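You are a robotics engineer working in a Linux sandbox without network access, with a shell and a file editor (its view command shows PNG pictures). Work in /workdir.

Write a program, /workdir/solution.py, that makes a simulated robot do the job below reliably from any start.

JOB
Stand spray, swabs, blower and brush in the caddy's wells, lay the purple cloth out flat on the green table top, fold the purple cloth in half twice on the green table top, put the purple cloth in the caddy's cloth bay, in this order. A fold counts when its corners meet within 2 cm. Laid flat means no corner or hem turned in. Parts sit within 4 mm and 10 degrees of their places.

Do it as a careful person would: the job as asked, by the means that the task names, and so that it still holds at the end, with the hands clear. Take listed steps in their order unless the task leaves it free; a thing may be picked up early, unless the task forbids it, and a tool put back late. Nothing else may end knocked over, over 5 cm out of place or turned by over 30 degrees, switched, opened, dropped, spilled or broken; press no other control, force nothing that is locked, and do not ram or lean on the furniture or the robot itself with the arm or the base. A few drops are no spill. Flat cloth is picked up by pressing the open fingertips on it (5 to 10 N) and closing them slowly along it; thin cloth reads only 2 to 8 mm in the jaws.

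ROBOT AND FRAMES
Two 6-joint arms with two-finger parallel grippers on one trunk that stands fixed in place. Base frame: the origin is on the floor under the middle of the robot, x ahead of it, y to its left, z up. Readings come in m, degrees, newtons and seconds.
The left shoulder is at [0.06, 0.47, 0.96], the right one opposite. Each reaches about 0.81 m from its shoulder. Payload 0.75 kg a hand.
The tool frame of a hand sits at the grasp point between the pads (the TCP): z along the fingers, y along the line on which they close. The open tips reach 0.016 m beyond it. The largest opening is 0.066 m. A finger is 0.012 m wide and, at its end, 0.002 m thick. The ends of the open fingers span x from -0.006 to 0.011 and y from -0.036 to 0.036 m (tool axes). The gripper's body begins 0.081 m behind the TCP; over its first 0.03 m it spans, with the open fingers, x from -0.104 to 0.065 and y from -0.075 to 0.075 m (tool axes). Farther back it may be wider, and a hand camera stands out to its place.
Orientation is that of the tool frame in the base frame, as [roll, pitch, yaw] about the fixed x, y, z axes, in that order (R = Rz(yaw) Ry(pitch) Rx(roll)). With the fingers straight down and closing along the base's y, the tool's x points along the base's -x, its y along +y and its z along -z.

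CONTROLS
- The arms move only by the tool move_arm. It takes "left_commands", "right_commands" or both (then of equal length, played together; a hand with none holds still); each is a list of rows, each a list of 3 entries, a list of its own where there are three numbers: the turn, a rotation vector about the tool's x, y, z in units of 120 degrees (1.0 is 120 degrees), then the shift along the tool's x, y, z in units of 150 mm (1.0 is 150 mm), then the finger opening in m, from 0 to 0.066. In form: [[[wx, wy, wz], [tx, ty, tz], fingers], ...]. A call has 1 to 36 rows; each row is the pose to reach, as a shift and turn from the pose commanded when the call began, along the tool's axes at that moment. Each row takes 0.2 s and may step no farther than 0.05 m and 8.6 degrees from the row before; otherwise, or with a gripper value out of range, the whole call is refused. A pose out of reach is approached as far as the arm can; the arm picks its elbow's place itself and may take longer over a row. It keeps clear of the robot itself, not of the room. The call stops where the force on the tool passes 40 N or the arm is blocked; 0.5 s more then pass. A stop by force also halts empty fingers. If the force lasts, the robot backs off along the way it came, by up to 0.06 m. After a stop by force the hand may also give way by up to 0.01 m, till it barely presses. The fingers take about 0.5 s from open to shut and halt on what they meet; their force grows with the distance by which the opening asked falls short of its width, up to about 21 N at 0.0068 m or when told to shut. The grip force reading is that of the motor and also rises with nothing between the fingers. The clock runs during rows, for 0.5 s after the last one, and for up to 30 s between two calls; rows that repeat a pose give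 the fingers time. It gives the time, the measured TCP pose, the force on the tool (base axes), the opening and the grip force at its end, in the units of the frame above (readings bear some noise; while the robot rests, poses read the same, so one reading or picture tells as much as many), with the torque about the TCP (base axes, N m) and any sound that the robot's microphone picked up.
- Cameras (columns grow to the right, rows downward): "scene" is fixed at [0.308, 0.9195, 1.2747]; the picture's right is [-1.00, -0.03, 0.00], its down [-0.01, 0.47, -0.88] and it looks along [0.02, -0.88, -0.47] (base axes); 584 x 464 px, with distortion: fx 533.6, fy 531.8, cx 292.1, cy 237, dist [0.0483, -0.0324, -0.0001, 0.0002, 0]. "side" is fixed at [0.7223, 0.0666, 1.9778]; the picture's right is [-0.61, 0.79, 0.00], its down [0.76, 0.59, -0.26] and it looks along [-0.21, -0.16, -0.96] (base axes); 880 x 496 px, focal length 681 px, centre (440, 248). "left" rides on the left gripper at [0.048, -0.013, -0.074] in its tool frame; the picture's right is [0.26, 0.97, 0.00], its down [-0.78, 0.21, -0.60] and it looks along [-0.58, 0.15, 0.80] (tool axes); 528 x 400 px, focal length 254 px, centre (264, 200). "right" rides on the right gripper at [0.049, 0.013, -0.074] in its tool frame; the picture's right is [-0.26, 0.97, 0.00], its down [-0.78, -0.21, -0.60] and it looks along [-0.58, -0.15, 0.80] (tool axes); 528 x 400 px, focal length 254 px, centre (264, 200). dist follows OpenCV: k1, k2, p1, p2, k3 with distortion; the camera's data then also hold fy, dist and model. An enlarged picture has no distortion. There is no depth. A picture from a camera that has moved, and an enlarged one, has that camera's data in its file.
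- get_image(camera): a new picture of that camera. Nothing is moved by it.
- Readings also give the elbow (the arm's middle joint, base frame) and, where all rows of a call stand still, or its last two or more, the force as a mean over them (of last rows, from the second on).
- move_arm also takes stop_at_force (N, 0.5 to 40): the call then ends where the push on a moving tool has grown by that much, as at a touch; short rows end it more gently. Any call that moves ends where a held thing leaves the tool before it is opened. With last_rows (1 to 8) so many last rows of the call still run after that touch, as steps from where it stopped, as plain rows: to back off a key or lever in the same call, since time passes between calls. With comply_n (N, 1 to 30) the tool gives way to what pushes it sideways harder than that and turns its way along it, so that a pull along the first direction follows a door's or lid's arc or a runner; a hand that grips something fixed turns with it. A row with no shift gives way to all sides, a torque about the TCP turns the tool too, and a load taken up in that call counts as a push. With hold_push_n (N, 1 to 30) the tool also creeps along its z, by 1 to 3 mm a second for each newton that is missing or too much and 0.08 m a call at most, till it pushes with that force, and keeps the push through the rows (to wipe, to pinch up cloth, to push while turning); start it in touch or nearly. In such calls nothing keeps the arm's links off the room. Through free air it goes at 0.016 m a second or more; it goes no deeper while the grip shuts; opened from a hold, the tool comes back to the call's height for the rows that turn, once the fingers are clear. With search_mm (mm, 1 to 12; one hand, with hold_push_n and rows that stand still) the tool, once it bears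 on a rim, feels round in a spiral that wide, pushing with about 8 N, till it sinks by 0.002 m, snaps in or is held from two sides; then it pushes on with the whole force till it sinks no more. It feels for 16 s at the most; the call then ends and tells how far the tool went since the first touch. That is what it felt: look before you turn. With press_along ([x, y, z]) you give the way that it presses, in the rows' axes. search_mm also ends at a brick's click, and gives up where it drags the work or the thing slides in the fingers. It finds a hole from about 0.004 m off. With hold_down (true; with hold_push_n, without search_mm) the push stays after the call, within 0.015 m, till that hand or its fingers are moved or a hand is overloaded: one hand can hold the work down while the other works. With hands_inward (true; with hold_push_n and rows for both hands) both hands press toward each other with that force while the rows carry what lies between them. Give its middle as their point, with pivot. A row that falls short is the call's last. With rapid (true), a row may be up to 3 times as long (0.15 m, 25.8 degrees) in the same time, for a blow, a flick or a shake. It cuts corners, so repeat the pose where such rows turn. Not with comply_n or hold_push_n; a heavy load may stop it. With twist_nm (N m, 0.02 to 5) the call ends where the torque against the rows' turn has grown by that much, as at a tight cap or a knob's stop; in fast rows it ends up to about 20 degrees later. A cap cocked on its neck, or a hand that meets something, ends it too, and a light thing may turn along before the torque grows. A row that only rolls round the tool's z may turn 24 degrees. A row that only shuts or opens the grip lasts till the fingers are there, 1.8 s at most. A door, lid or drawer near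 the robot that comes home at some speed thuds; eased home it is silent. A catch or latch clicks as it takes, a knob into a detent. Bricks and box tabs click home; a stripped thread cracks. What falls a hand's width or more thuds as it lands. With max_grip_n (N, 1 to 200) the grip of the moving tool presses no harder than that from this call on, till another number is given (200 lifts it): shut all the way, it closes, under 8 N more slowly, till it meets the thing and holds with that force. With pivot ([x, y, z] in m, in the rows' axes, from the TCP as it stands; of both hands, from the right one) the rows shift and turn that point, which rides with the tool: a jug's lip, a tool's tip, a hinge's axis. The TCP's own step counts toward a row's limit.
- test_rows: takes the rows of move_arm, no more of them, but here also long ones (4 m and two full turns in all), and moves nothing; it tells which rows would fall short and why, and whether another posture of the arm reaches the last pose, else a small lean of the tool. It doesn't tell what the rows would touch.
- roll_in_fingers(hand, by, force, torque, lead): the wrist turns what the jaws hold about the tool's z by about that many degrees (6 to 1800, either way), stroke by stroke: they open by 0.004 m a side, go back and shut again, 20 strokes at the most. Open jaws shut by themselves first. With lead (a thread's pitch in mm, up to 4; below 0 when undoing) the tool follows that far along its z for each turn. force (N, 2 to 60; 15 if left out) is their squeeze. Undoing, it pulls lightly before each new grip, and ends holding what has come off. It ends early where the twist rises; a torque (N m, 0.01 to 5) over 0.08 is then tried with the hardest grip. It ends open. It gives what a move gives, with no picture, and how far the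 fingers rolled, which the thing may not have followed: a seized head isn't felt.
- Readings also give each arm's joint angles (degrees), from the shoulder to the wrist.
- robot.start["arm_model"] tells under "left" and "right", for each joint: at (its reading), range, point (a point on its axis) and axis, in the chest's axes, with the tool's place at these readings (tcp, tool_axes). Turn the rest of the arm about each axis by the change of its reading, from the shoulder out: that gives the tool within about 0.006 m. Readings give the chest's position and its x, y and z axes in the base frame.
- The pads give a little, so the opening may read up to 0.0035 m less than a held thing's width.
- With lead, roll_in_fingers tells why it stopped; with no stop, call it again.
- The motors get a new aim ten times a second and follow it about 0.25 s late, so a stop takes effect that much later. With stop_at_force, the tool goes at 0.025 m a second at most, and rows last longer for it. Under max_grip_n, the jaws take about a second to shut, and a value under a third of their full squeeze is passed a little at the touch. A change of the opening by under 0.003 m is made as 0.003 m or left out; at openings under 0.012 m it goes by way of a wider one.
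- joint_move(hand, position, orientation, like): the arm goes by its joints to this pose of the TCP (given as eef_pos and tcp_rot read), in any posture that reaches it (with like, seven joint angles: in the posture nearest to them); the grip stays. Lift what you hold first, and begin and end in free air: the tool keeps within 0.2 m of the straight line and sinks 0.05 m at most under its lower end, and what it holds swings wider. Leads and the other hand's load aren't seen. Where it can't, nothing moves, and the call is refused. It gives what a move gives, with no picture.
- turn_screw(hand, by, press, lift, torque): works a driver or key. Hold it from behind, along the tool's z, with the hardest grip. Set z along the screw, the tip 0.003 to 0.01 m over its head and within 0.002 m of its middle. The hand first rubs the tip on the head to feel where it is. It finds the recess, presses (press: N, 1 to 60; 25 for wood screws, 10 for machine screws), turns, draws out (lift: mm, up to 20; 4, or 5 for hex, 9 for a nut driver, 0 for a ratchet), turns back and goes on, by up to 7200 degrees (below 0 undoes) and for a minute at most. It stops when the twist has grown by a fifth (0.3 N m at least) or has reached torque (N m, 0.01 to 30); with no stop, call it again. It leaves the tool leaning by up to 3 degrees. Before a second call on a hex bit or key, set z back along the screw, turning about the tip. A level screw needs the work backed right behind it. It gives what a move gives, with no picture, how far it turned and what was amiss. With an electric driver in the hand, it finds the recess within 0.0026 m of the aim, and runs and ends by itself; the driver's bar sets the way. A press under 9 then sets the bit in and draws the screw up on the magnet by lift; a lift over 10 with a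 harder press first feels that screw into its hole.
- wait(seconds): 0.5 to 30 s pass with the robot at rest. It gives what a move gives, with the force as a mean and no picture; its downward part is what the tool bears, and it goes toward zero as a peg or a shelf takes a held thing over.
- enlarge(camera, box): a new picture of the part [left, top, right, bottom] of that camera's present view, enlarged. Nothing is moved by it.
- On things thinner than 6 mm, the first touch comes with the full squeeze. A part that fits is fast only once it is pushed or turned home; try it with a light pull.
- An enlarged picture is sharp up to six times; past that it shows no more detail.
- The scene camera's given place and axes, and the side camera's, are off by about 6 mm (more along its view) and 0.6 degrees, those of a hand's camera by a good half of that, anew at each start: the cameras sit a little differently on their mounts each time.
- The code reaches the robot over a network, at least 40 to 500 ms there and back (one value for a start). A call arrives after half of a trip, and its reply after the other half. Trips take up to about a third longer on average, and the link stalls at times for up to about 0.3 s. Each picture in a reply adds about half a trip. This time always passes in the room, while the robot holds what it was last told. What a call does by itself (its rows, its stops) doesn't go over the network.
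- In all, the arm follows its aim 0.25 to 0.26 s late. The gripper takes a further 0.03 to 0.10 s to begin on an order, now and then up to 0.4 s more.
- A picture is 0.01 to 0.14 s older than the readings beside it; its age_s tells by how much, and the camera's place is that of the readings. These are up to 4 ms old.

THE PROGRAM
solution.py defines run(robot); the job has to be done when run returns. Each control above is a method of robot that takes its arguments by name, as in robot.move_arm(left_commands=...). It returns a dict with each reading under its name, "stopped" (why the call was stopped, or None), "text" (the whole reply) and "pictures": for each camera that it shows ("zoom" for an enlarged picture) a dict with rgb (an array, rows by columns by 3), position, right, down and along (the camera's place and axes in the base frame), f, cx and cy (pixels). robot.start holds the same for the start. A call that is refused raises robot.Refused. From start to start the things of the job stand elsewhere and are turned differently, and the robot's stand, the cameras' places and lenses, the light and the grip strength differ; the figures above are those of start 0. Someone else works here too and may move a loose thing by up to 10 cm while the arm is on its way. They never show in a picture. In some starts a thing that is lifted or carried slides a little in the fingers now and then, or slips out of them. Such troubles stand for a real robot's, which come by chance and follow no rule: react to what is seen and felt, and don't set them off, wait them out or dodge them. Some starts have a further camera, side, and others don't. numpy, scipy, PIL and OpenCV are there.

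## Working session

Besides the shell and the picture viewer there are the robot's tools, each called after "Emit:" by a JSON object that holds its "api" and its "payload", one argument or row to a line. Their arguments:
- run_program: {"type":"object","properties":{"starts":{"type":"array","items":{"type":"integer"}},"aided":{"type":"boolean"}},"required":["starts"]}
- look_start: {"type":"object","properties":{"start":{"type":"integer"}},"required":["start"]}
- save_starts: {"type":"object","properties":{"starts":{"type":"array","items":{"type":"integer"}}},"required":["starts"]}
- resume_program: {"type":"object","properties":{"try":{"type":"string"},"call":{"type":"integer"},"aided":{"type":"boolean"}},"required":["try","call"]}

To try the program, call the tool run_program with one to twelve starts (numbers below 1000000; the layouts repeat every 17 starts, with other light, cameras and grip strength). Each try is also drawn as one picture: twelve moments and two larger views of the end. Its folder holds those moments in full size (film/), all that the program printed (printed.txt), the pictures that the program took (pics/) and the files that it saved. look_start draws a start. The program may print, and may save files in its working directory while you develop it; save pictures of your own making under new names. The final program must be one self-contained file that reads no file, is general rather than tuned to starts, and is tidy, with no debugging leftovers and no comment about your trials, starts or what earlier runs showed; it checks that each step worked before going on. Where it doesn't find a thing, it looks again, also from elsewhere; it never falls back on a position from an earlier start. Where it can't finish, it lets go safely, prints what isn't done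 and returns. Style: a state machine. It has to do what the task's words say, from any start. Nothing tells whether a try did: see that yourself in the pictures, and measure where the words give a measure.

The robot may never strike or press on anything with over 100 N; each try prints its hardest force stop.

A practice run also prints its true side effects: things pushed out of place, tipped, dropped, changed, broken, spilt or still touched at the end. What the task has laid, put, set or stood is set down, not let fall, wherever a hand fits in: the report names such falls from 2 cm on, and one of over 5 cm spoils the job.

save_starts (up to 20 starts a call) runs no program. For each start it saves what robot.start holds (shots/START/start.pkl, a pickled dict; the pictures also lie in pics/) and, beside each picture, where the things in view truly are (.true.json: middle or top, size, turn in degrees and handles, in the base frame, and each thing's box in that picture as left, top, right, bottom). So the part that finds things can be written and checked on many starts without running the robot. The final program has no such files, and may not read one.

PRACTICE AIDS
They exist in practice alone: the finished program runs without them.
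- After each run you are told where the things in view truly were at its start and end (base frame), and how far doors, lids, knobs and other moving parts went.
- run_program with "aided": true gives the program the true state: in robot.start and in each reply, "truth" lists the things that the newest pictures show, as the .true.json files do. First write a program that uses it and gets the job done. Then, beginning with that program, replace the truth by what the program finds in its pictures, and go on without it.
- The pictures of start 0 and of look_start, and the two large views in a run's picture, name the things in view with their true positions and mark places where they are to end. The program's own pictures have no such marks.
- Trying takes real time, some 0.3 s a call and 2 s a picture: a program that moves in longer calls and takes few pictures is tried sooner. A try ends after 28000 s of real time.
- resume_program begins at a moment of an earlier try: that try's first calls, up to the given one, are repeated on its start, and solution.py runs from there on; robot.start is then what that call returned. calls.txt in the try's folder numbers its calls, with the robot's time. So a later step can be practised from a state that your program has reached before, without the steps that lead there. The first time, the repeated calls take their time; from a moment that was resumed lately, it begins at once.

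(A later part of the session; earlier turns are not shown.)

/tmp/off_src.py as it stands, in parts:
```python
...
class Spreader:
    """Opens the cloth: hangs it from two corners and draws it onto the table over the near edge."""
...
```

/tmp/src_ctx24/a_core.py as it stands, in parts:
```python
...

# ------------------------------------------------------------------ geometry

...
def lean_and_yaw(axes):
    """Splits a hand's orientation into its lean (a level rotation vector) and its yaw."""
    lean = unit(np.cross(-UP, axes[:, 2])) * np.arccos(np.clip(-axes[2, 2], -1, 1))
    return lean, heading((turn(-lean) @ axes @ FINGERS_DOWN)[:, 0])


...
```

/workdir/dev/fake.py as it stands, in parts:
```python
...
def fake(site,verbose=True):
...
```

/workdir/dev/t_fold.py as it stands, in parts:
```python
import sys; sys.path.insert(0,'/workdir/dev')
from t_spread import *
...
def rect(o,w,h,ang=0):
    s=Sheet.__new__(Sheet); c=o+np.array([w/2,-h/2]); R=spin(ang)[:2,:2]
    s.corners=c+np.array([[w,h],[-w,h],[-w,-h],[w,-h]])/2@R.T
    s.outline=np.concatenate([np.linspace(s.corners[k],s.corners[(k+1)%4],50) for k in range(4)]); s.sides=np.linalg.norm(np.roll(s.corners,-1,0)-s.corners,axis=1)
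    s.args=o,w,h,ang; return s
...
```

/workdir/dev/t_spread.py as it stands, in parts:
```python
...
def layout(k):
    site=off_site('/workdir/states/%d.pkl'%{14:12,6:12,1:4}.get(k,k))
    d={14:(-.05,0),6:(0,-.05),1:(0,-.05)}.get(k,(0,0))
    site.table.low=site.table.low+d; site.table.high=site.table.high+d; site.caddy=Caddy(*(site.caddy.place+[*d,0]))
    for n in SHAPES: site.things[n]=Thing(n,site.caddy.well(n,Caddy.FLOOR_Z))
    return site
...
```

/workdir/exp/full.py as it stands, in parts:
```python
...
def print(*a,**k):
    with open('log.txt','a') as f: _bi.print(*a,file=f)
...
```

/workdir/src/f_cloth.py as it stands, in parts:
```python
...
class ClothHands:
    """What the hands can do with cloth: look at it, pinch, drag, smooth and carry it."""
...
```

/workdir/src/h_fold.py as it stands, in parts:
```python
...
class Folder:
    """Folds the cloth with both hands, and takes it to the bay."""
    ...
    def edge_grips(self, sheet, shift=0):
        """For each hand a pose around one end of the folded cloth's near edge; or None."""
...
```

```bash
cd /workdir; cat > /tmp/t_g.py <<'E'
import sys; sys.path.insert(0,'/workdir/dev'); a=sys.argv[1:]; sys.argv[1:]=[]
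from t_fold import *
for k in map(int,a):
    site=layout(k); fake(site,False); H=ClothHands(site); S=Spreader(H); F=Folder(S)
    top=min(S.lane,F.LANE)+.02; x0=max(S.edge+.038,.345)-.016
    print('layout',k,list(site.things),'top %.3f x0 %.3f'%(top,x0))
    d=lambda P:'   --------   ' if not P else ' '.join('%4.0f/%3.0f'%(lean_and_yaw(p.R)[1],np.degrees(np.arcsin(p.R[1,2]))) for p in P)
    for dy in (-.012,0,.008):
      for ang in (-4,0,4):
        print('  dy',dy,'ang',ang,'strip',*[d(F.edge_grips(rect(np.array([x0+dx,top+dy]),.31,.155,ang)))+' |' for dx in (-.008,.004)],'square',*[d(F.edge_grips(rect(np.array([x0+dx,top+dy]),.158,.155,ang)))+' |' for dx in (.03,.045,.06)])
E
python /tmp/t_g.py 3 0 1 8 12; sed -n '/def hand_skin/,/^def /p;/^def steeper/,/^def /p' src/a_core.py | head -40; sed -n '/    def allows/,/    def use/p' src/c_survey.py
```

```text
layout 3 ['spray', 'swabs', 'blower', 'brush'] top -0.025 x0 0.329
  dy -0.012 ang -4 strip  -95/-30  -94/ 10 |  -95/-30  -94/ 10 | square  -96/-30  -93/ 10 |  -96/-30  -93/ 10 |  -96/-30  -93/ 20 |
  dy -0.012 ang 0 strip  -91/-30  -90/ 10 |  -91/-30  -90/ 10 | square  -92/-30  -89/ 10 |  -92/-30  -89/ 20 |  -92/-30  -89/ 20 |
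  dy -0.012 ang 4 strip  -87/-30  -86/ 10 |  -87/-30  -86/ 10 | square  -88/-29  -85/ 20 |  -87/-20   96/ 43 |  -87/-20   96/ 43 |
  dy 0 ang -4 strip  -95/-30  -94/ 10 |  -95/-30  -94/ 10 | square  -96/-30  -93/ 10 |   84/-30   87/ 20 |  -96/-30  -93/ 20 |
  dy 0 ang 0 strip  -91/-30  -90/ 10 |  -91/-30  -90/ 10 | square  -92/-30  -89/ 10 |  -92/-30  -89/ 20 |  -92/-30  -89/ 20 |
  dy 0 ang 4 strip  -87/-30  -86/ 10 |  -87/-30  -86/ 10 | square  -88/-29  -85/ 20 |  -88/-29  -85/ 20 |  -87/-20   96/ 43 |
  dy 0.008 ang -4 strip  -95/-30  -94/ 10 |  -95/-30  -94/ 10 | square  -96/-30  -93/ 10 |  -96/-30  -93/ 20 |  -96/-30  -93/ 20 |
  dy 0.008 ang 0 strip  -91/-30  -90/ 10 |  -91/-30  -90/ 10 | square  -92/-30  -89/ 10 |  -92/-30  -89/ 20 |  -92/-30  -89/ 20 |
  dy 0.008 ang 4 strip  -87/-30  -86/ 10 |  -87/-30  -86/ 10 | square  -88/-29  -85/ 20 |  -88/-29  -85/ 20 |  -87/-20   96/ 43 |
layout 0 ['spray', 'swabs', 'blower', 'brush'] top -0.025 x0 0.357
  dy -0.012 ang -4 strip    --------    |   86/-10  -94/ 10 | square  -96/-30  -93/ 20 |  -96/-30  -93/ 20 |  -96/-30  -93/ 20 |
  dy -0.012 ang 0 strip  -91/-30  -90/ 10 |  -91/-30  -90/ 10 | square  -92/-30  -89/ 20 |  -92/-30  -89/ 20 |  -91/-20   92/ 43 |
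  dy -0.012 ang 4 strip    --------    |  -87/-30  -86/ 10 | square  -87/-20   96/ 43 |  -87/-20   96/ 43 |  -87/-20   96/ 43 |
  dy 0 ang -4 strip    --------    |   86/-10  -94/ 10 | square  -96/-30  -93/ 20 |  -96/-30  -93/ 20 |  -96/-30  -93/ 20 |
  dy 0 ang 0 strip  -91/-30  -90/ 10 |  -91/-30  -90/ 10 | square  -92/-30  -89/ 20 |  -92/-30  -89/ 20 |  -92/-30  -89/ 20 |
  dy 0 ang 4 strip    --------    |  -87/-30  -86/ 10 | square  -87/-20   96/ 43 |  -87/-20   96/ 43 |  -87/-20   96/ 43 |
  dy 0.008 ang -4 strip    --------    |   86/-10  -94/ 10 | square  -96/-30  -93/ 20 |  -96/-30  -93/ 20 |  -96/-30  -93/ 20 |
  dy 0.008 ang 0 strip  -91/-30  -90/ 10 |  -91/-30  -90/ 10 | square  -92/-30  -89/ 20 |  -92/-30  -89/ 20 |  -92/-30  -89/ 20 |
  dy 0.008 ang 4 strip    --------    |  -87/-30  -86/ 10 | square  -87/-20   96/ 43 |  -87/-20   96/ 43 |  -87/-20   96/ 43 |
layout 1 ['spray', 'swabs', 'blower', 'brush'] top -0.049 x0 0.329
  dy -0.012 ang -4 strip  -95/-30  -94/ 10 |  -95/-30  -94/ 10 | square  -96/-30  -93/ 10 |  -96/-30  -93/ 10 |  -96/-30  -93/ 10 |
  dy -0.012 ang 0 strip  -91/-30  -90/ 10 |  -91/-30  -90/ 10 | square  -92/-30  -89/ 10 |  -92/-30  -89/ 10 |  -92/-30  -89/ 20 |
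  dy -0.012 ang 4 strip  -87/-30  -86/ 10 |  -87/-30  -86/ 10 | square  -88/-29  -85/ 10 |  -88/-29  -85/ 20 |  -87/-20  -84/ 35 |
  dy 0 ang -4 strip  -95/-30  -94/ 10 |  -95/-30  -94/ 10 | square  -96/-30  -93/ 10 |  -96/-30  -93/ 10 |  -96/-30  -93/ 20 |
  dy 0 ang 0 strip  -91/-30  -90/ 10 |  -91/-30  -90/ 10 | square  -92/-30  -89/ 10 |  -92/-30  -89/ 20 |  -92/-30  -89/ 20 |
  dy 0 ang 4 strip  -87/-30  -86/ 10 |  -87/-30  -86/ 10 | square  -88/-29  -85/ 20 |  -88/-29  -85/ 20 |  -88/-29   96/ 37 |
  dy 0.008 ang -4 strip  -95/-30  -94/ 10 |  -95/-30  -94/ 10 | square  -96/-30  -93/ 10 |   84/-30   87/ 20 |  -96/-30  -93/ 20 |
  dy 0.008 ang 0 strip  -91/-30  -90/ 10 |  -91/-30  -90/ 10 | square  -92/-30  -89/ 10 |  -92/-30  -89/ 20 |  -92/-30  -89/ 20 |
  dy 0.008 ang 4 strip  -87/-30  -86/ 10 |  -87/-30  -86/ 10 | square  -88/-29  -85/ 20 |  -88/-29  -85/ 20 |  -88/-29  -85/ 20 |
layout 8 ['spray', 'swabs', 'blower', 'brush'] top -0.052 x0 0.349
  dy -0.012 ang -4 strip    --------    |  -95/-30  -94/ 10 | square  -96/-30  -93/ 10 |  -96/-30  -93/ 10 |  -96/-30  -93/ 20 |
  dy -0.012 ang 0 strip  -91/-30  -90/ 10 |  -91/-30  -90/ 10 | square  -92/-30  -89/ 10 |  -92/-30  -89/ 20 |  -92/-30  -89/ 20 |
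  dy -0.012 ang 4 strip    --------    |  -87/-30  -86/ 10 | square  -87/-20   96/ 43 |  -87/-20   96/ 43 |  -88/-29   96/ 37 |
  dy 0 ang -4 strip    --------    |  -95/-30  -94/ 10 | square  -96/-30  -93/ 10 |   84/-30   87/ 20 |  -96/-30  -93/ 20 |
  dy 0 ang 0 strip  -91/-30  -90/ 10 |  -91/-30  -90/ 10 | square  -92/-30  -89/ 10 |  -92/-30  -89/ 20 |  -92/-30  -89/ 20 |
  dy 0 ang 4 strip    --------    |  -87/-30  -86/ 10 | square  -87/-20   96/ 43 |  -87/-20   96/ 43 |  -87/-20   96/ 43 |
  dy 0.008 ang -4 strip    --------    |  -95/-30  -94/ 10 | square  -96/-30  -93/ 10 |  -96/-30  -93/ 20 |  -96/-30  -93/ 20 |
  dy 0.008 ang 0 strip  -91/-30  -90/ 10 |  -91/-30  -90/ 10 | square  -92/-30  -89/ 10 |  -92/-30  -89/ 20 |  -92/-30  -89/ 20 |
  dy 0.008 ang 4 strip    --------    |  -87/-30  -86/ 10 | square  -88/-29  -85/ 20 |  -87/-20   96/ 43 |  -87/-20   96/ 43 |
layout 12 ['spray', 'swabs', 'blower', 'brush'] top -0.025 x0 0.329
  dy -0.012 ang -4 strip  -95/-30  -94/ 10 |  -95/-30  -94/ 10 | square  -96/-30  -93/ 10 |  -96/-30  -93/ 10 |  -96/-30  -93/ 20 |
  dy -0.012 ang 0 strip  -91/-30  -90/ 10 |  -91/-30  -90/ 10 | square  -92/-30  -89/ 10 |  -92/-30  -89/ 10 |  -92/-30  -89/ 20 |
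  dy -0.012 ang 4 strip  -87/-30  -86/ 10 |  -87/-30  -86/ 10 | square  -88/-29  -85/ 10 |  -88/-29  -85/ 20 |  -87/-20   96/ 43 |
  dy 0 ang -4 strip  -95/-30  -94/ 10 |  -95/-30  -94/ 10 | square  -96/-30  -93/ 10 |   84/-30   87/ 20 |  -96/-30  -93/ 20 |
  dy 0 ang 0 strip  -91/-30  -90/ 10 |  -91/-30  -90/ 10 | square  -92/-30  -89/ 10 |  -92/-30  -89/ 20 |  -92/-30  -89/ 20 |
  dy 0 ang 4 strip  -87/-30  -86/ 10 |  -87/-30  -86/ 10 | square  -88/-29  -85/ 20 |  -88/-29  -85/ 20 |  -88/-29  -85/ 20 |
  dy 0.008 ang -4 strip  -95/-30  -94/ 10 |  -95/-30  -94/ 10 | square  -96/-30  -93/ 10 |   84/-30   87/ 20 |  -96/-30  -93/ 20 |
  dy 0.008 ang 0 strip  -91/-30  -90/ 10 |  -91/-30  -90/ 10 | square  -92/-30  -89/ 10 |  -92/-30  -89/ 20 |  -92/-30  -89/ 20 |
  dy 0.008 ang 4 strip  -87/-30  -86/ 10 |  -87/-30  -86/ 10 | square  -88/-29  -85/ 20 |  -88/-29  -85/ 20 |  -88/-29  -85/ 20 |
def steeper(axes, most):
    """The axes, leaning by no more than so many degrees."""
    lean, yaw = lean_and_yaw(axes)
    return turn(unit(lean) * min(norm(lean), np.radians(most))) @ hand_axes(yaw)


class Pose:
    def __init__(self, p, R):
        self.p, self.R = np.array(p, float), np.array(R, float)

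    def __matmul__(self, other):
        return Pose(self.p + self.R @ other.p, self.R @ other.R)

    def inverse(self):
        return Pose(-self.R.T @ self.p, self.R.T)

    def point(self, local):
        return self.p + np.asarray(local) @ self.R.T

    def local(self, point):
        return (np.asarray(point) - self.p) @ self.R

    def shifted(self, by):
        return Pose(self.p + by, self.R)

    @property
    def tip(self):
        return self.point(TIP)


def tip_pose(tip, axes):
    def allows(self, hand, *poses, opening=OPEN, margin=3.0):
        return all(self.clear_of_walls(pose) and self.clear_of_stand(pose, opening) and self.reaches(hand, pose, margin)
                   for pose in poses)

    def room(self, points, but=None):
        """How far the points keep from the caddy and from the things."""
        local = self.caddy.pose.local(points)
        tray = np.linalg.norm(np.maximum(abs(local) - [*Caddy.HALF, Caddy.INSERT_Z], 0), axis=1).min()
        return min([tray] + [thing.gap(points) for name, thing in self.things.items() if name != but])

    def move(self, hand, *poses, **options):
        stopped = self.rig.go(hand, *poses, **options)
        if stopped:
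            raise Trouble(f"the {hand} hand was stopped on its way ({stopped})")
        arm = self.arms[hand]
        if norm(arm.read.p - arm.aim.p) > 0.035:
            arm.aim = arm.read
            raise Trouble(f"the {hand} hand did not get where it was sent")

    def unwind(self, hand):
        """Raises a hand whose wrist has flipped over, and turns the wrist back."""
        arm = self.arms[hand]
        if abs(arm.q[3]) > np.radians(100) or arm.q[4] < 0:
            DEV.show("   !! unwind", hand, np.degrees(arm.q).round())  # DEV
            rises = np.arange(0.03, self.SAFE_Z + 0.08 - arm.pose.tip[2], 0.03)
            if len(rises):
                self.rig.send({hand: [(arm.drawn_in(arm.aim.shifted(by * UP)), arm.opening) for by in rises]})
            bearing = arm.bearing(arm.pose.p)
            self.rig.unwind(hand, tip_pose(at(arm.shoulder[:2] + 0.42 * direction(bearing), TABLE_Z + 0.32), hand_axes(bearing)))

    def travel(self, hand, pose, opening=None, height=SAFE_Z, step=0.045):
        """Goes to the pose, by way of a safe height."""
        self.unwind(hand)
        arm, here = self.arms[hand], self.rig.aimed(hand)
        way = []
        if norm(here.tip[:2] - pose.tip[:2]) > 0.03:
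            for end in (here, pose):
                if end.tip[2] < height - 0.01:
                    way.append(arm.drawn_in(end.shifted(UP * (height - end.tip[2]))))
        self.move(hand, *way, pose, opening=opening, step=step)

    def park(self, hand):
        tip = [0.33, 0.44 * np.sign(self.arms[hand].shoulder[1]), TABLE_Z + 0.3]
        if norm(self.arms[hand].pose.tip - tip) > 0.03:
            self.travel(hand, tip_pose(tip, hand_axes(0)), opening=OPEN)

    def use(self, hand):
```

```bash
cd /workdir; ls; wc -l src/*.py; cat exp/full.py; cat src/z_job.py
```

```text
build.py
dev
exp
pics
runs
shots
solution.py
src
start0
states
   459 src/a_core.py
   237 src/b_caddy.py
   277 src/b_things.py
   205 src/c_survey.py
   377 src/d_stock.py
   154 src/dev.py
   251 src/e_clothsight.py
   420 src/f_cloth.py
   250 src/g_spread.py
   188 src/h_fold.py
   243 src/z_job.py
  3061 total
MINUTES=70
def print(*a,**k):
    with open('log.txt','a') as f: _bi.print(*a,file=f)
class DevJob(Job):
    slack=property(lambda s:(.004,.008,.02)[s.folds])
    def next_thing(self):
        s=super().next_thing()
        if s==self.finish and AGAIN:
            print('FINISHED'); DEV.trail.append('FINISHED'); self.stowed=False; return self.fetch
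        return s
AGAIN=True
def dev_job(robot):
    robot=Spy(robot); DEV.attach(robot); DEV.t0=_time.time(); DEV.deadline=DEV.t0+60*MINUTES; DEV.trail=[]
    DEV.fixed={c:dict({k:v for k,v in p.items() if k!='rgb'},shape=p['rgb'].shape[:2]) for c,p in robot.start['pictures'].items()}
    return robot,DevJob(robot)
def dev_state_hook(job,state):
    site=job.site
    if site.table is not None:
        DEV.centre=np.array([(site.table.low[0]+site.table.high[0])/2-.03,site.caddy.pose.p[1]-.36,.74])
        if state.__name__=='inspect' and 'inspect' not in DEV.trail: DEV.keep('state',dev_state(site))
    DEV.trail.append(state.__name__)
    print(state.__name__,job.name or '','call',DEV.calls,'t',DEV.time,'real %.1f'%((_time.time()-DEV.t0)/60))
DEV.state=dev_state_hook
def run(robot):
    robot,job=dev_job(robot); end='done'
    try: job.run(job.survey)
    except GiveUp as e: end='GIVEUP %s'%e
    except TimeUp: end='TIMEUP'
    except Exception: end='CRASH'; print(_tb.format_exc())
    cloth=[s for s in DEV.trail if s in('spread','smooth','fold_once','fold_again','stow','recover','fetch','give_up','FINISHED')]
    _bi.print(end,len(job.stocker.seated),' '.join(cloth),'calls',DEV.calls,'real %.0f'%((_time.time()-DEV.t0)/60)); print('END',end)
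# ------------------------------------------------------------------ the job

class Job:
    """The state machine. Each state is a method that returns the next state, or None at the end."""

    TIME = 4600     # the seconds that the job may take
    SLACK = 0.004   # how much a shape of the cloth may be off beyond its aim, and still be within what is asked

    def __init__(self, robot):
        self.site = Site(Rig(robot))
        self.stocker = Stocker(self.site)
        self.hands = ClothHands(self.site)
        self.spreader = Spreader(self.hands)
        self.folder = Folder(self.spreader)
        self.name = self.near = None    # the thing that is being put away, and where it was last
        self.cloth = self.sheet = None  # the cloth as it was last seen
        self.grips = None               # the poses in which the hands are to take it
        self.slides = 0                 # how often it was slid to get to them
        self.folds = 0                  # how many folds were begun since it lay flat
        self.neat = True                # whether each shape since then was clearly within what is asked
        self.stowed = False
        self.visits = collections.Counter()

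    def count(self, what, limit):
        """Gives up when the same thing has been tried too often, or too long."""
        self.visits[what] += 1
        if self.visits[what] > limit or self.time > self.TIME:
            raise GiveUp(f"too many tries to {what}")

    @property
    def time(self):
        return self.site.rig.reply["time_s"]

    @property
    def slack(self):
        """How far off a shape is put up with. It grows as the time for another try runs out."""
        return np.interp(self.time, [900, self.TIME - 1000, self.TIME - 300], [0, self.SLACK, 0.025])

    def run(self, state):
        while state:
            DEV.state(self, state)  # DEV
            try:
                state = state()
            except GiveUp as reason:
                print("giving up:", reason)
                state = self.give_up
            except (Trouble, ArithmeticError, LookupError, ValueError) as trouble:
                print("trouble:", trouble)
                None if isinstance(trouble, Trouble) else DEV.show(_tb.format_exc())  # DEV
                state = self.recover

    def survey(self):
        self.site.survey()
        self.stocker.take_stock()
        return self.next_thing

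    def next_thing(self):
        self.name = next((name for name in SHAPES if name not in self.stocker.seated), None)
        if self.name is None:
            return self.finish if self.stowed else self.inspect
        self.near = None
        return self.pick if self.name in self.site.things else self.seek

    def seek(self):
        self.count(f"find the {self.name}", 8)
        self.stocker.seek(self.name, self.near)
        return self.pick

    def pick(self):
        self.count(f"pick up the {self.name}", 9)
        thing = self.site.things[self.name]
        self.near = thing.along(0.04)
        hand, grasp = self.stocker.plan_pick(thing)
        DEV.show("   grasp", hand, "yaw %.0f lean %.0f" % (lean_and_yaw(grasp.R)[1], np.degrees(norm(lean_and_yaw(grasp.R)[0]))))  # DEV
        return self.seat if self.stocker.pick(hand, self.name, grasp) else self.seek

    def seat(self):
        stocker = self.stocker
        for _ in range(2):
            goal = stocker.fit_to_seat(stocker.hand, stocker.held)
            if goal is None:
                break
            stocker.carry(goal)
            if stocker.seat():
                stocker.let_go()
                return self.check_seat
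        return self.set_aside

    def check_seat(self):
        stocker, well = self.stocker, self.site.caddy.well(self.name)
        if stocker.is_seated(self.name, self.site.look("left")) or stocker.is_seated(self.name, stocker.glance(well)):
            stocker.seated.append(self.name)
            return self.next_thing
        self.near = well
        return self.seek

    def set_aside(self):
        """Puts the held thing down where it can be taken with a better grasp."""
        stocker = self.stocker
        near = self.site.arms[stocker.hand].pose.p
        goal = (stocker.fit_to_stand(stocker.hand, stocker.held, near)
                or stocker.fit_to_lay(stocker.hand, stocker.held, near))
        if goal is None:
            raise GiveUp(f"there is no place to put the {self.name} down")
        self.near = goal.p
        stocker.set_down(goal)
        return self.seek

    def recover(self):
        """After a stop or a loss: goes on from what the hand now holds."""
        self.count("recover", 25)
        stocker = self.stocker
        if self.site.table is None:
            return self.survey
        if self.name is None:
            self.spreader.put_down()
            return self.check_wells if self.stowed else self.inspect
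        if stocker.hand and self.site.arms[stocker.hand].width > 0.003:
            stocker.feel_and_see()
            stocker.lift(0.06)
            return self.seat
        if stocker.hand:
            self.near = self.site.arms[stocker.hand].pose.p
            stocker.hand = stocker.held = None
        for hand, arm in self.site.arms.items():
            if arm.pose.tip[2] < Site.SAFE_Z - 0.02:
                self.site.rig.go(hand, arm.drawn_in(stocker.backed_off(self.site.rig.aimed(hand), 0.12)), step=0.025)
        thing = self.site.things.get(self.name)
        if thing and norm((thing.foot - self.site.caddy.well(self.name))[:2]) < 0.01:
            return self.check_seat
        return self.seek

    def inspect(self):
        """Looks at the cloth, and goes on from the shape that it has."""
        self.count("get the cloth into shape", 80)
        self.cloth = self.hands.scan(flat=self.folds > 0)
        self.sheet = Sheet(self.cloth)
        DEV.sheet(self.site, self.sheet)  # DEV
        if self.site.caddy.beyond_bay(self.cloth.middle[None])[0] < 0:
            return self.check_bay
        while self.folds and not self.sheet.folded(self.folds, self.slack):
            self.folds -= 1
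        if self.folds:
            self.neat &= self.sheet.folded(self.folds, self.SLACK)
            return self.reach
        if self.spreader.rough_corners(self.sheet):
            return self.smooth
        self.neat = self.sheet.flat(self.SLACK)
        return self.reach if self.sheet.flat(self.slack) else self.spread

    def spread(self):
        self.folds = self.slides = 0
        self.spreader.open_out(self.cloth)
        return self.inspect

    def smooth(self):
        self.spreader.smooth(self.cloth, self.sheet)
        return self.inspect

    def reach(self):
        """Finds the grips for the cloth's next step; if the hands don't get there, slides it nearer."""
        grips = self.folder.edge_grips if self.folds else self.folder.middle_grips
        self.grips = grips(self.sheet)
        if self.grips:
            self.slides = 0
            return (self.fold_once, self.fold_again, self.stow)[self.folds]
        self.slides += 1
        by = self.folder.slide_for(self.sheet, grips)
        if by is None or self.slides > 4:
            return self.spread
        self.folder.slide(self.sheet, by)
        if self.sheet.outline[:, 0].min() + by[0] > self.spreader.edge:
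            return self.inspect
        self.cloth = self.hands.scan(flat=True)     # a part of it now hangs over the table's edge
        self.sheet = self.sheet.moved_onto(self.cloth, by, self.spreader.edge)
        DEV.show("   misfit %.4f" % self.sheet.misfit)  # DEV
        return self.reach if self.sheet.misfit < 0.005 else self.inspect

    def fold_once(self):
        self.folds = 1
        self.folder.fold_once(self.grips)
        self.spreader.doubled = True
        return self.inspect

    def fold_again(self):
        self.folds, self.spreader.doubled = 2, False
        self.folder.fold_again(self.grips, self.sheet)
        return self.inspect

    def stow(self):
        self.stocker.check_caddy()
        self.folder.stow(self.grips)
        return self.check_bay

    def check_bay(self):
        self.count("put the cloth in the bay", 6)
        self.cloth = self.hands.scan(flat=True, hand="left", z=CLOTH_Z + Caddy.FLOOR_Z)
        self.stocker.follow_caddy(self.cloth.views[0])
        self.sheet = Sheet(self.cloth)
        beyond = self.site.caddy.beyond_bay(self.cloth.outline)
        DEV.sheet(self.site, self.sheet); DEV.show("   beyond bay %.4f" % beyond.max(), self.site.caddy.place)  # DEV
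        if beyond.min() > 0:
            return self.inspect
        self.stowed = self.folds == 2 and beyond.max() < 0.004 and self.sheet.folded(2, self.slack + 0.01)
        return self.check_wells if self.stowed else self.fetch

    def fetch(self):
        self.folds = 0
        self.folder.fetch(self.cloth)
        return self.inspect

    def check_wells(self):
        """Makes sure that the work with the cloth has left the four things in their wells."""
        stocker, doubtful = self.stocker, list(self.stocker.seated)
        for aside in (80, 0, 40, -40):
            wells = [self.site.caddy.well(name) for name in doubtful]
            view = wells and stocker.glance(np.mean(wells, 0), (aside, 0))
            doubtful = [name for name in doubtful if view and not stocker.is_seated(name, view)]
        for name in doubtful:
            stocker.look_for_stray(name)
        return self.next_thing

    def finish(self):
        for hand in HANDS:
            self.site.park(hand)
        if self.stowed and not self.neat:
            print("not sure: the cloth's corners may not meet within 2 cm")
        return None

    def give_up(self):
        """Lets go safely and tells what is not done."""
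        for step in self.set_aside if self.stocker.hand else self.spreader.put_down, self.finish:
                step()
        undone = [f"the {name} is not in its well" for name in SHAPES if name not in self.stocker.seated]
        undone += ["the cloth is not folded twice"] * (self.folds < 2) + ["the cloth is not in its bay"] * (not self.stowed)
        print("not done:", "; ".join(undone) or "the last check")
        return None


def run(robot):
    job = Job(robot)
    job.run(job.survey)
```

```bash
cd /workdir; cat src/h_fold.py
```

```text
# ------------------------------------------------------------------ folding the cloth

class Folder:
    """Folds the cloth with both hands, and takes it to the bay."""

    RIDGE = 0.038       # the opening with which a ridge is pinched up
    AROUND = 0.05       # the opening with which an edge of the folded cloth is taken
    BITE = 0.039        # how far within that edge the inner fingertip starts
    INSET = 0.016       # how far from the cloth's sides the hands take hold
    HIGH = 0.17         # how high the hands hold a hanging half
    LANE = -0.045       # the y beyond which the right hand would have to lean far to lay a fold
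    # How a hanging half is laid, as way left and height. It is drawn along early, so that both hems trail alike.
    DESCENT = ((1, 0.16), (0.87, 0.135), (0.56, 0.12), (0.25, 0.08), (0.06, 0.035), (0, 0.014))
    TURN = ((0.4, 0.8), (0.7, 0.52), (0.9, 0.25), (1, 0.1))     # how an end is turned over: ahead and up, in its lengths
    # The way into the bay, as the caddy's x and height. Nothing is drawn along, so that the corners stay where they land.
    INTO_BAY = ((0.055, 0.2), (0.057, 0.11), (0.03, 0.09), (-0.002, 0.065), (-0.025, 0.04), (-0.038, 0.022))

    def __init__(self, spreader):
        self.spreader, self.hands, self.site, self.arms = spreader, spreader.hands, spreader.site, spreader.arms

    # ---- where to take hold

    def across(self, places):
        """For each hand a pose on the table, a little tilted, with the jaws across the line of the places; or None."""
        line, choices = heading(places[1] - places[0]), []
        for hand, place in zip(HANDS, places):
            wrists = {yaw: wrap(yaw - self.arms[hand].bearing(place)) for yaw in (line, line + 180)}
            options = [((wrist / 300) ** 2 + (lean / 60) ** 2, turn(at(0.033 * direction(line), 0)) @ hand_axes(yaw, lean))
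                       for yaw, wrist in wrists.items() if max(abs(wrist), abs(wrist + wrap(-line))) < 145
                       for lean in self.hands.LEANS]
            choices.append([(cost, tip_pose(at(place, TABLE_Z), R)) for cost, R in options
                            if self.hands.can_press(hand, [place], R, self.RIDGE)])
            if not choices[-1]:
                return None
        return self.best_pair(choices)

    def best_pair(self, choices):
        """Of each hand's choices of (cost, pose), the cheapest two that keep the hands apart; or None."""
        pairs = sorted(itertools.product(*choices), key=lambda pair: pair[0][0] + pair[1][0])
        return next(((a, b) for (_, a), (_, b) in pairs
                     if self.hands.apart(a, b) and self.hands.apart(a, b.shifted(0.04 * UP))), None)

    def middle_grips(self, sheet, shift=0):
        """For each hand a pose at one end of a middle line of the flat cloth; or None."""
        for side in sheet.side_facing(direction(100)), sheet.side_facing(direction(190)):
            a, b = sheet.on_side(side), sheet.on_side(side + 2)
            a, b = np.array([a, b]) + shift + 0.003 * direction(heading(b - a) - 90)    # the fingers land a little beyond
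            poses = self.across([a + self.INSET * unit(b - a), b + self.INSET * unit(a - b)])
            if poses:
                return poses
        return None

    def around(self, hand, point, inward, layers):
        """Poses with one fingertip on the table beyond a point of an edge, and the other on the layers; with their costs."""
        place = point + (self.BITE - self.AROUND / 2) * inward
        tilt = turn((self.hands.SLOPES[layers] + 0.03) * np.cross(at(inward, 0), UP))
        # For the way to the bay the hands lean apart already, as they must there.
        leaning = {"left": -0.3, "right": 0.6}[hand] if layers == 4 else 0
        for yaw, lean in itertools.product(heading(inward) + np.array([90, -90]), self.hands.LEANS):
            R, wrist = tilt @ hand_axes(yaw, lean), wrap(yaw - self.arms[hand].bearing(place))
            if abs(wrist) < 145 and self.hands.can_press(hand, [place], R, self.AROUND):
                yield (wrist / 300) ** 2 + 4 * (R[1, 2] - leaning) ** 2, tip_pose(at(place, TABLE_Z), R)

    def edge_grips(self, sheet, shift=0):
        """For each hand a pose around one end of the folded cloth's near edge; or None."""
        side = sheet.side_facing(direction(180))
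        share = (self.INSET + 0.002) / sheet.sides[side]
        a, b = sheet.on_side(side, share) + shift, sheet.on_side(side, 1 - share) + shift
        layers = 4 if sheet.sides.max() < 0.75 * CLOTH_SIDE else 2
        return self.best_pair([list(self.around(hand, point, direction(heading(b - a) + 90), layers))
                               for hand, point in zip(HANDS, (a, b))])

    def slide_for(self, sheet, grips):
        """The slide after which both hands get to their grips, over the table's edge only if it must be; or None."""
        spreader, front = self.spreader, self.site.caddy.pose.p[0] - Caddy.HALF[0] - 0.015
        insets = 0.04, 0.03, 0.06, 0.09, 0.13, 0.17, 0.018, 0.008, -0.012, -0.025, -0.045
        for inset, gap in itertools.product(insets, (0.028, 0.018, 0.045)):
            x = max(spreader.edge + inset, Site.STAND_X + 0.03) - sheet.outline[:, 0].min()
            beside = sheet.outline[:, 0] + x > min(front, sheet.middle[0] + x)
            by = np.array([x, spreader.wall - gap - sheet.outline[beside, 1].max()])
            if all(grips(sheet, by + off) for off in ((0, 0), (0.004, -0.004), (0, 0.003))):
                DEV.show("   nearer", by, inset, gap)  # DEV
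                return by
        return None

    def slide(self, sheet, by):
        ahead = min(0.4 * ((sheet.outline - sheet.middle) @ unit(by)).max(), 0.06)
        self.hands.drag(sheet.middle + ahead * unit(by), by)

    # ---- drawing it down

    def carry(self, marks, most=45, roll=0):
        """Takes what both hands hold through marks of (the left hand's place, the heading of their line, height).

        They lean by `most` degrees at the most, unless they must, and roll by so many about x.
        """
        a, b = (self.arms[hand].pose.tip[:2] for hand in HANDS)
        axes, span = [steeper(self.arms[hand].pose.R, most) for hand in HANDS], norm(b - a) + 0.004
        way = []
        for place, line, height in [(a, heading(b - a), 0.08), (a, heading(b - a), self.HIGH)] + marks:
            turned = turn(np.radians((roll, 0, 0))) @ spin(line - heading(b - a))
            way.append(self.hands.both_aloft([at(place + aside * direction(line), TABLE_Z + height) for aside in (0, span)],
                                             [turned @ R for R in axes]))
        DEV.way(self, way)  # DEV
        self.hands.together(way[:2])
        DEV.close(self, "up"); DEV.show("   widths", [a.width for a in self.arms.values()])  # DEV
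        self.hands.together(way[2:3], rest=8)
        DEV.mid(self, way)  # DEV
        self.hands.together(way[3:], step=0.02)
        DEV.close(self, "down")  # DEV
        self.hands.release(*HANDS)

    # ---- the steps

    def fold_once(self, poses):
        """Lifts the cloth by its middle line, so that the halves hang alike, and draws it onto the table.

        That leaves a strip that runs away from the robot, its closed edge toward the caddy.
        """
        hands = self.hands
        hands.pinch_ridge(poses, self.RIDGE, layers=1)
        a, b = (self.arms[hand].pose.tip[:2] for hand in HANDS)
        goal = np.array([max(self.spreader.edge + 0.038, Site.STAND_X + 0.165), min(self.spreader.lane, self.LANE)])
        start, line = np.array([goal[0], max(goal[1] - 0.2, -0.25)]), heading(b - a)
        self.carry([(a + share * (start - a), line * (1 - share), self.HIGH) for share in (0.25, 0.5, 0.75, 1)]
                   + [(goal + left * (start - goal), 0, height) for left, height in self.DESCENT], most=10)
        hands.middle = goal + (0.14, -0.06)

    def far_corner(self, guess, along):
        """The strip's far open corner, as the right hand sees it from over the strip."""
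        cloth = Footprint([self.site.look("right")], guess - 0.01 * along, 0.07)
        if not cloth.found:
            raise Trouble("the far end of the cloth is not to be seen")
        (a, p), (b, q) = (Sheet.hem(cloth, heading(along) - aside) for aside in (0, 90))
        return np.linalg.solve([a, b], [p, q])

    def fold_again(self, poses, sheet):
        """Lifts the strip's near end, draws the far end within reach and lays the one on the other."""
        hands, side = self.hands, sheet.side_facing(direction(180))
        corner, along = sheet.on_side(side + 1, 0), unit(sheet.on_side(side + 2) - sheet.on_side(side))
        half, left = sheet.sides[(side + 1) % 4] / 2, direction(heading(along) + 90)
        hands.pinch_ridge(poses, self.AROUND, layers=2)
        axes, radius = [arm.pose.R for arm in self.arms.values()], half - self.BITE
        asides = [pose.tip[:2] - corner - (self.BITE - self.AROUND / 2) * along for pose in poses]

        def over(point, ahead, height):
            return hands.both_aloft([at(point + aside + ahead * along, TABLE_Z + height) for aside in asides], axes)

        DEV.way(self, [over(corner, *mark) for mark in ((0.02, 0.05), (-0.01, 0.11), (-0.03, radius), (0.02, radius))])  # DEV
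        hands.together([over(corner, *mark) for mark in ((0.02, 0.05), (-0.01, 0.11), (-0.03, radius), (0.02, radius))])
        DEV.close(self, "up"); DEV.show("   widths", [a.width for a in self.arms.values()])  # DEV
        # The outline is that of the outermost layer, and the pinched corners curl back a little.
        goal = self.far_corner(corner + (half + 0.02) * along, along) + 0.002 * left + 0.003 * along
        DEV.show("   far", goal, goal - corner); DEV.way(self, [over(goal, radius * share - half, radius * rise) for share, rise in self.TURN])  # DEV
        arc = [over(goal, radius * share - half, radius * rise) for share, rise in self.TURN]
        hands.together(arc[:2])
        for arm in self.arms.values():
            arm.aim = arm.read
        hands.together(arc[2:])
        DEV.close(self, "down")  # DEV
        self.site.rig.set_fingers(dict.fromkeys(HANDS, 0.02), rows=2)
        self.site.rig.follow(dict(zip(HANDS, zip(over(goal, -0.01, 0.03), over(goal, -0.01, 0.09)))), 0.02)
        DEV.close(self, "off")  # DEV
        hands.middle = goal - half / 2 * along + np.mean(asides, 0)
        for aside in asides[::-1]:
            hands.smooth(goal + aside - 0.056 * along, along)

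    def stow(self, poses):
        """Takes the folded cloth by its closed edge, sets its open edge down in the bay and lays it back from there."""
        hands, caddy = self.hands, self.site.caddy
        hands.pinch_ridge(poses, self.AROUND, layers=4)
        aside, line = Caddy.BAY[1] - 0.004 + hands.span() / 2, np.degrees(caddy.place[2]) - 90
        self.carry([(caddy.pose.point([x, aside, 0])[:2], line, height) for x, height in self.INTO_BAY], roll=0)
        hands.middle = caddy.pose.point([*Caddy.BAY, 0])[:2]

    def fetch(self, cloth):
        """Takes the cloth out of the bay again and puts it on the table."""
        place = cloth.inside(self.site.caddy.pose.point([*Caddy.BAY, 0])[:2], 0.025)
        poses = (tip_pose(at(place, TABLE_Z + Caddy.FLOOR_Z), hand_axes(yaw, lean))
                 for lean in self.hands.LEANS for yaw in (-45, -70, -20))
        pose = next((pose for pose in poses if self.site.allows("left", pose.shifted(-0.013 * UP), pose.shifted(0.04 * UP))
                     and self.hands.clear(pose.shifted(0.008 * UP), self.hands.GAP)), None)
        if pose is None:
            raise GiveUp("the cloth cannot be taken out of the caddy")
        self.site.use("left")
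        self.hands.pinch("left", pose, direction(180))
        self.hands.rise(0.1, "left")
        self.spreader.put_down()
```

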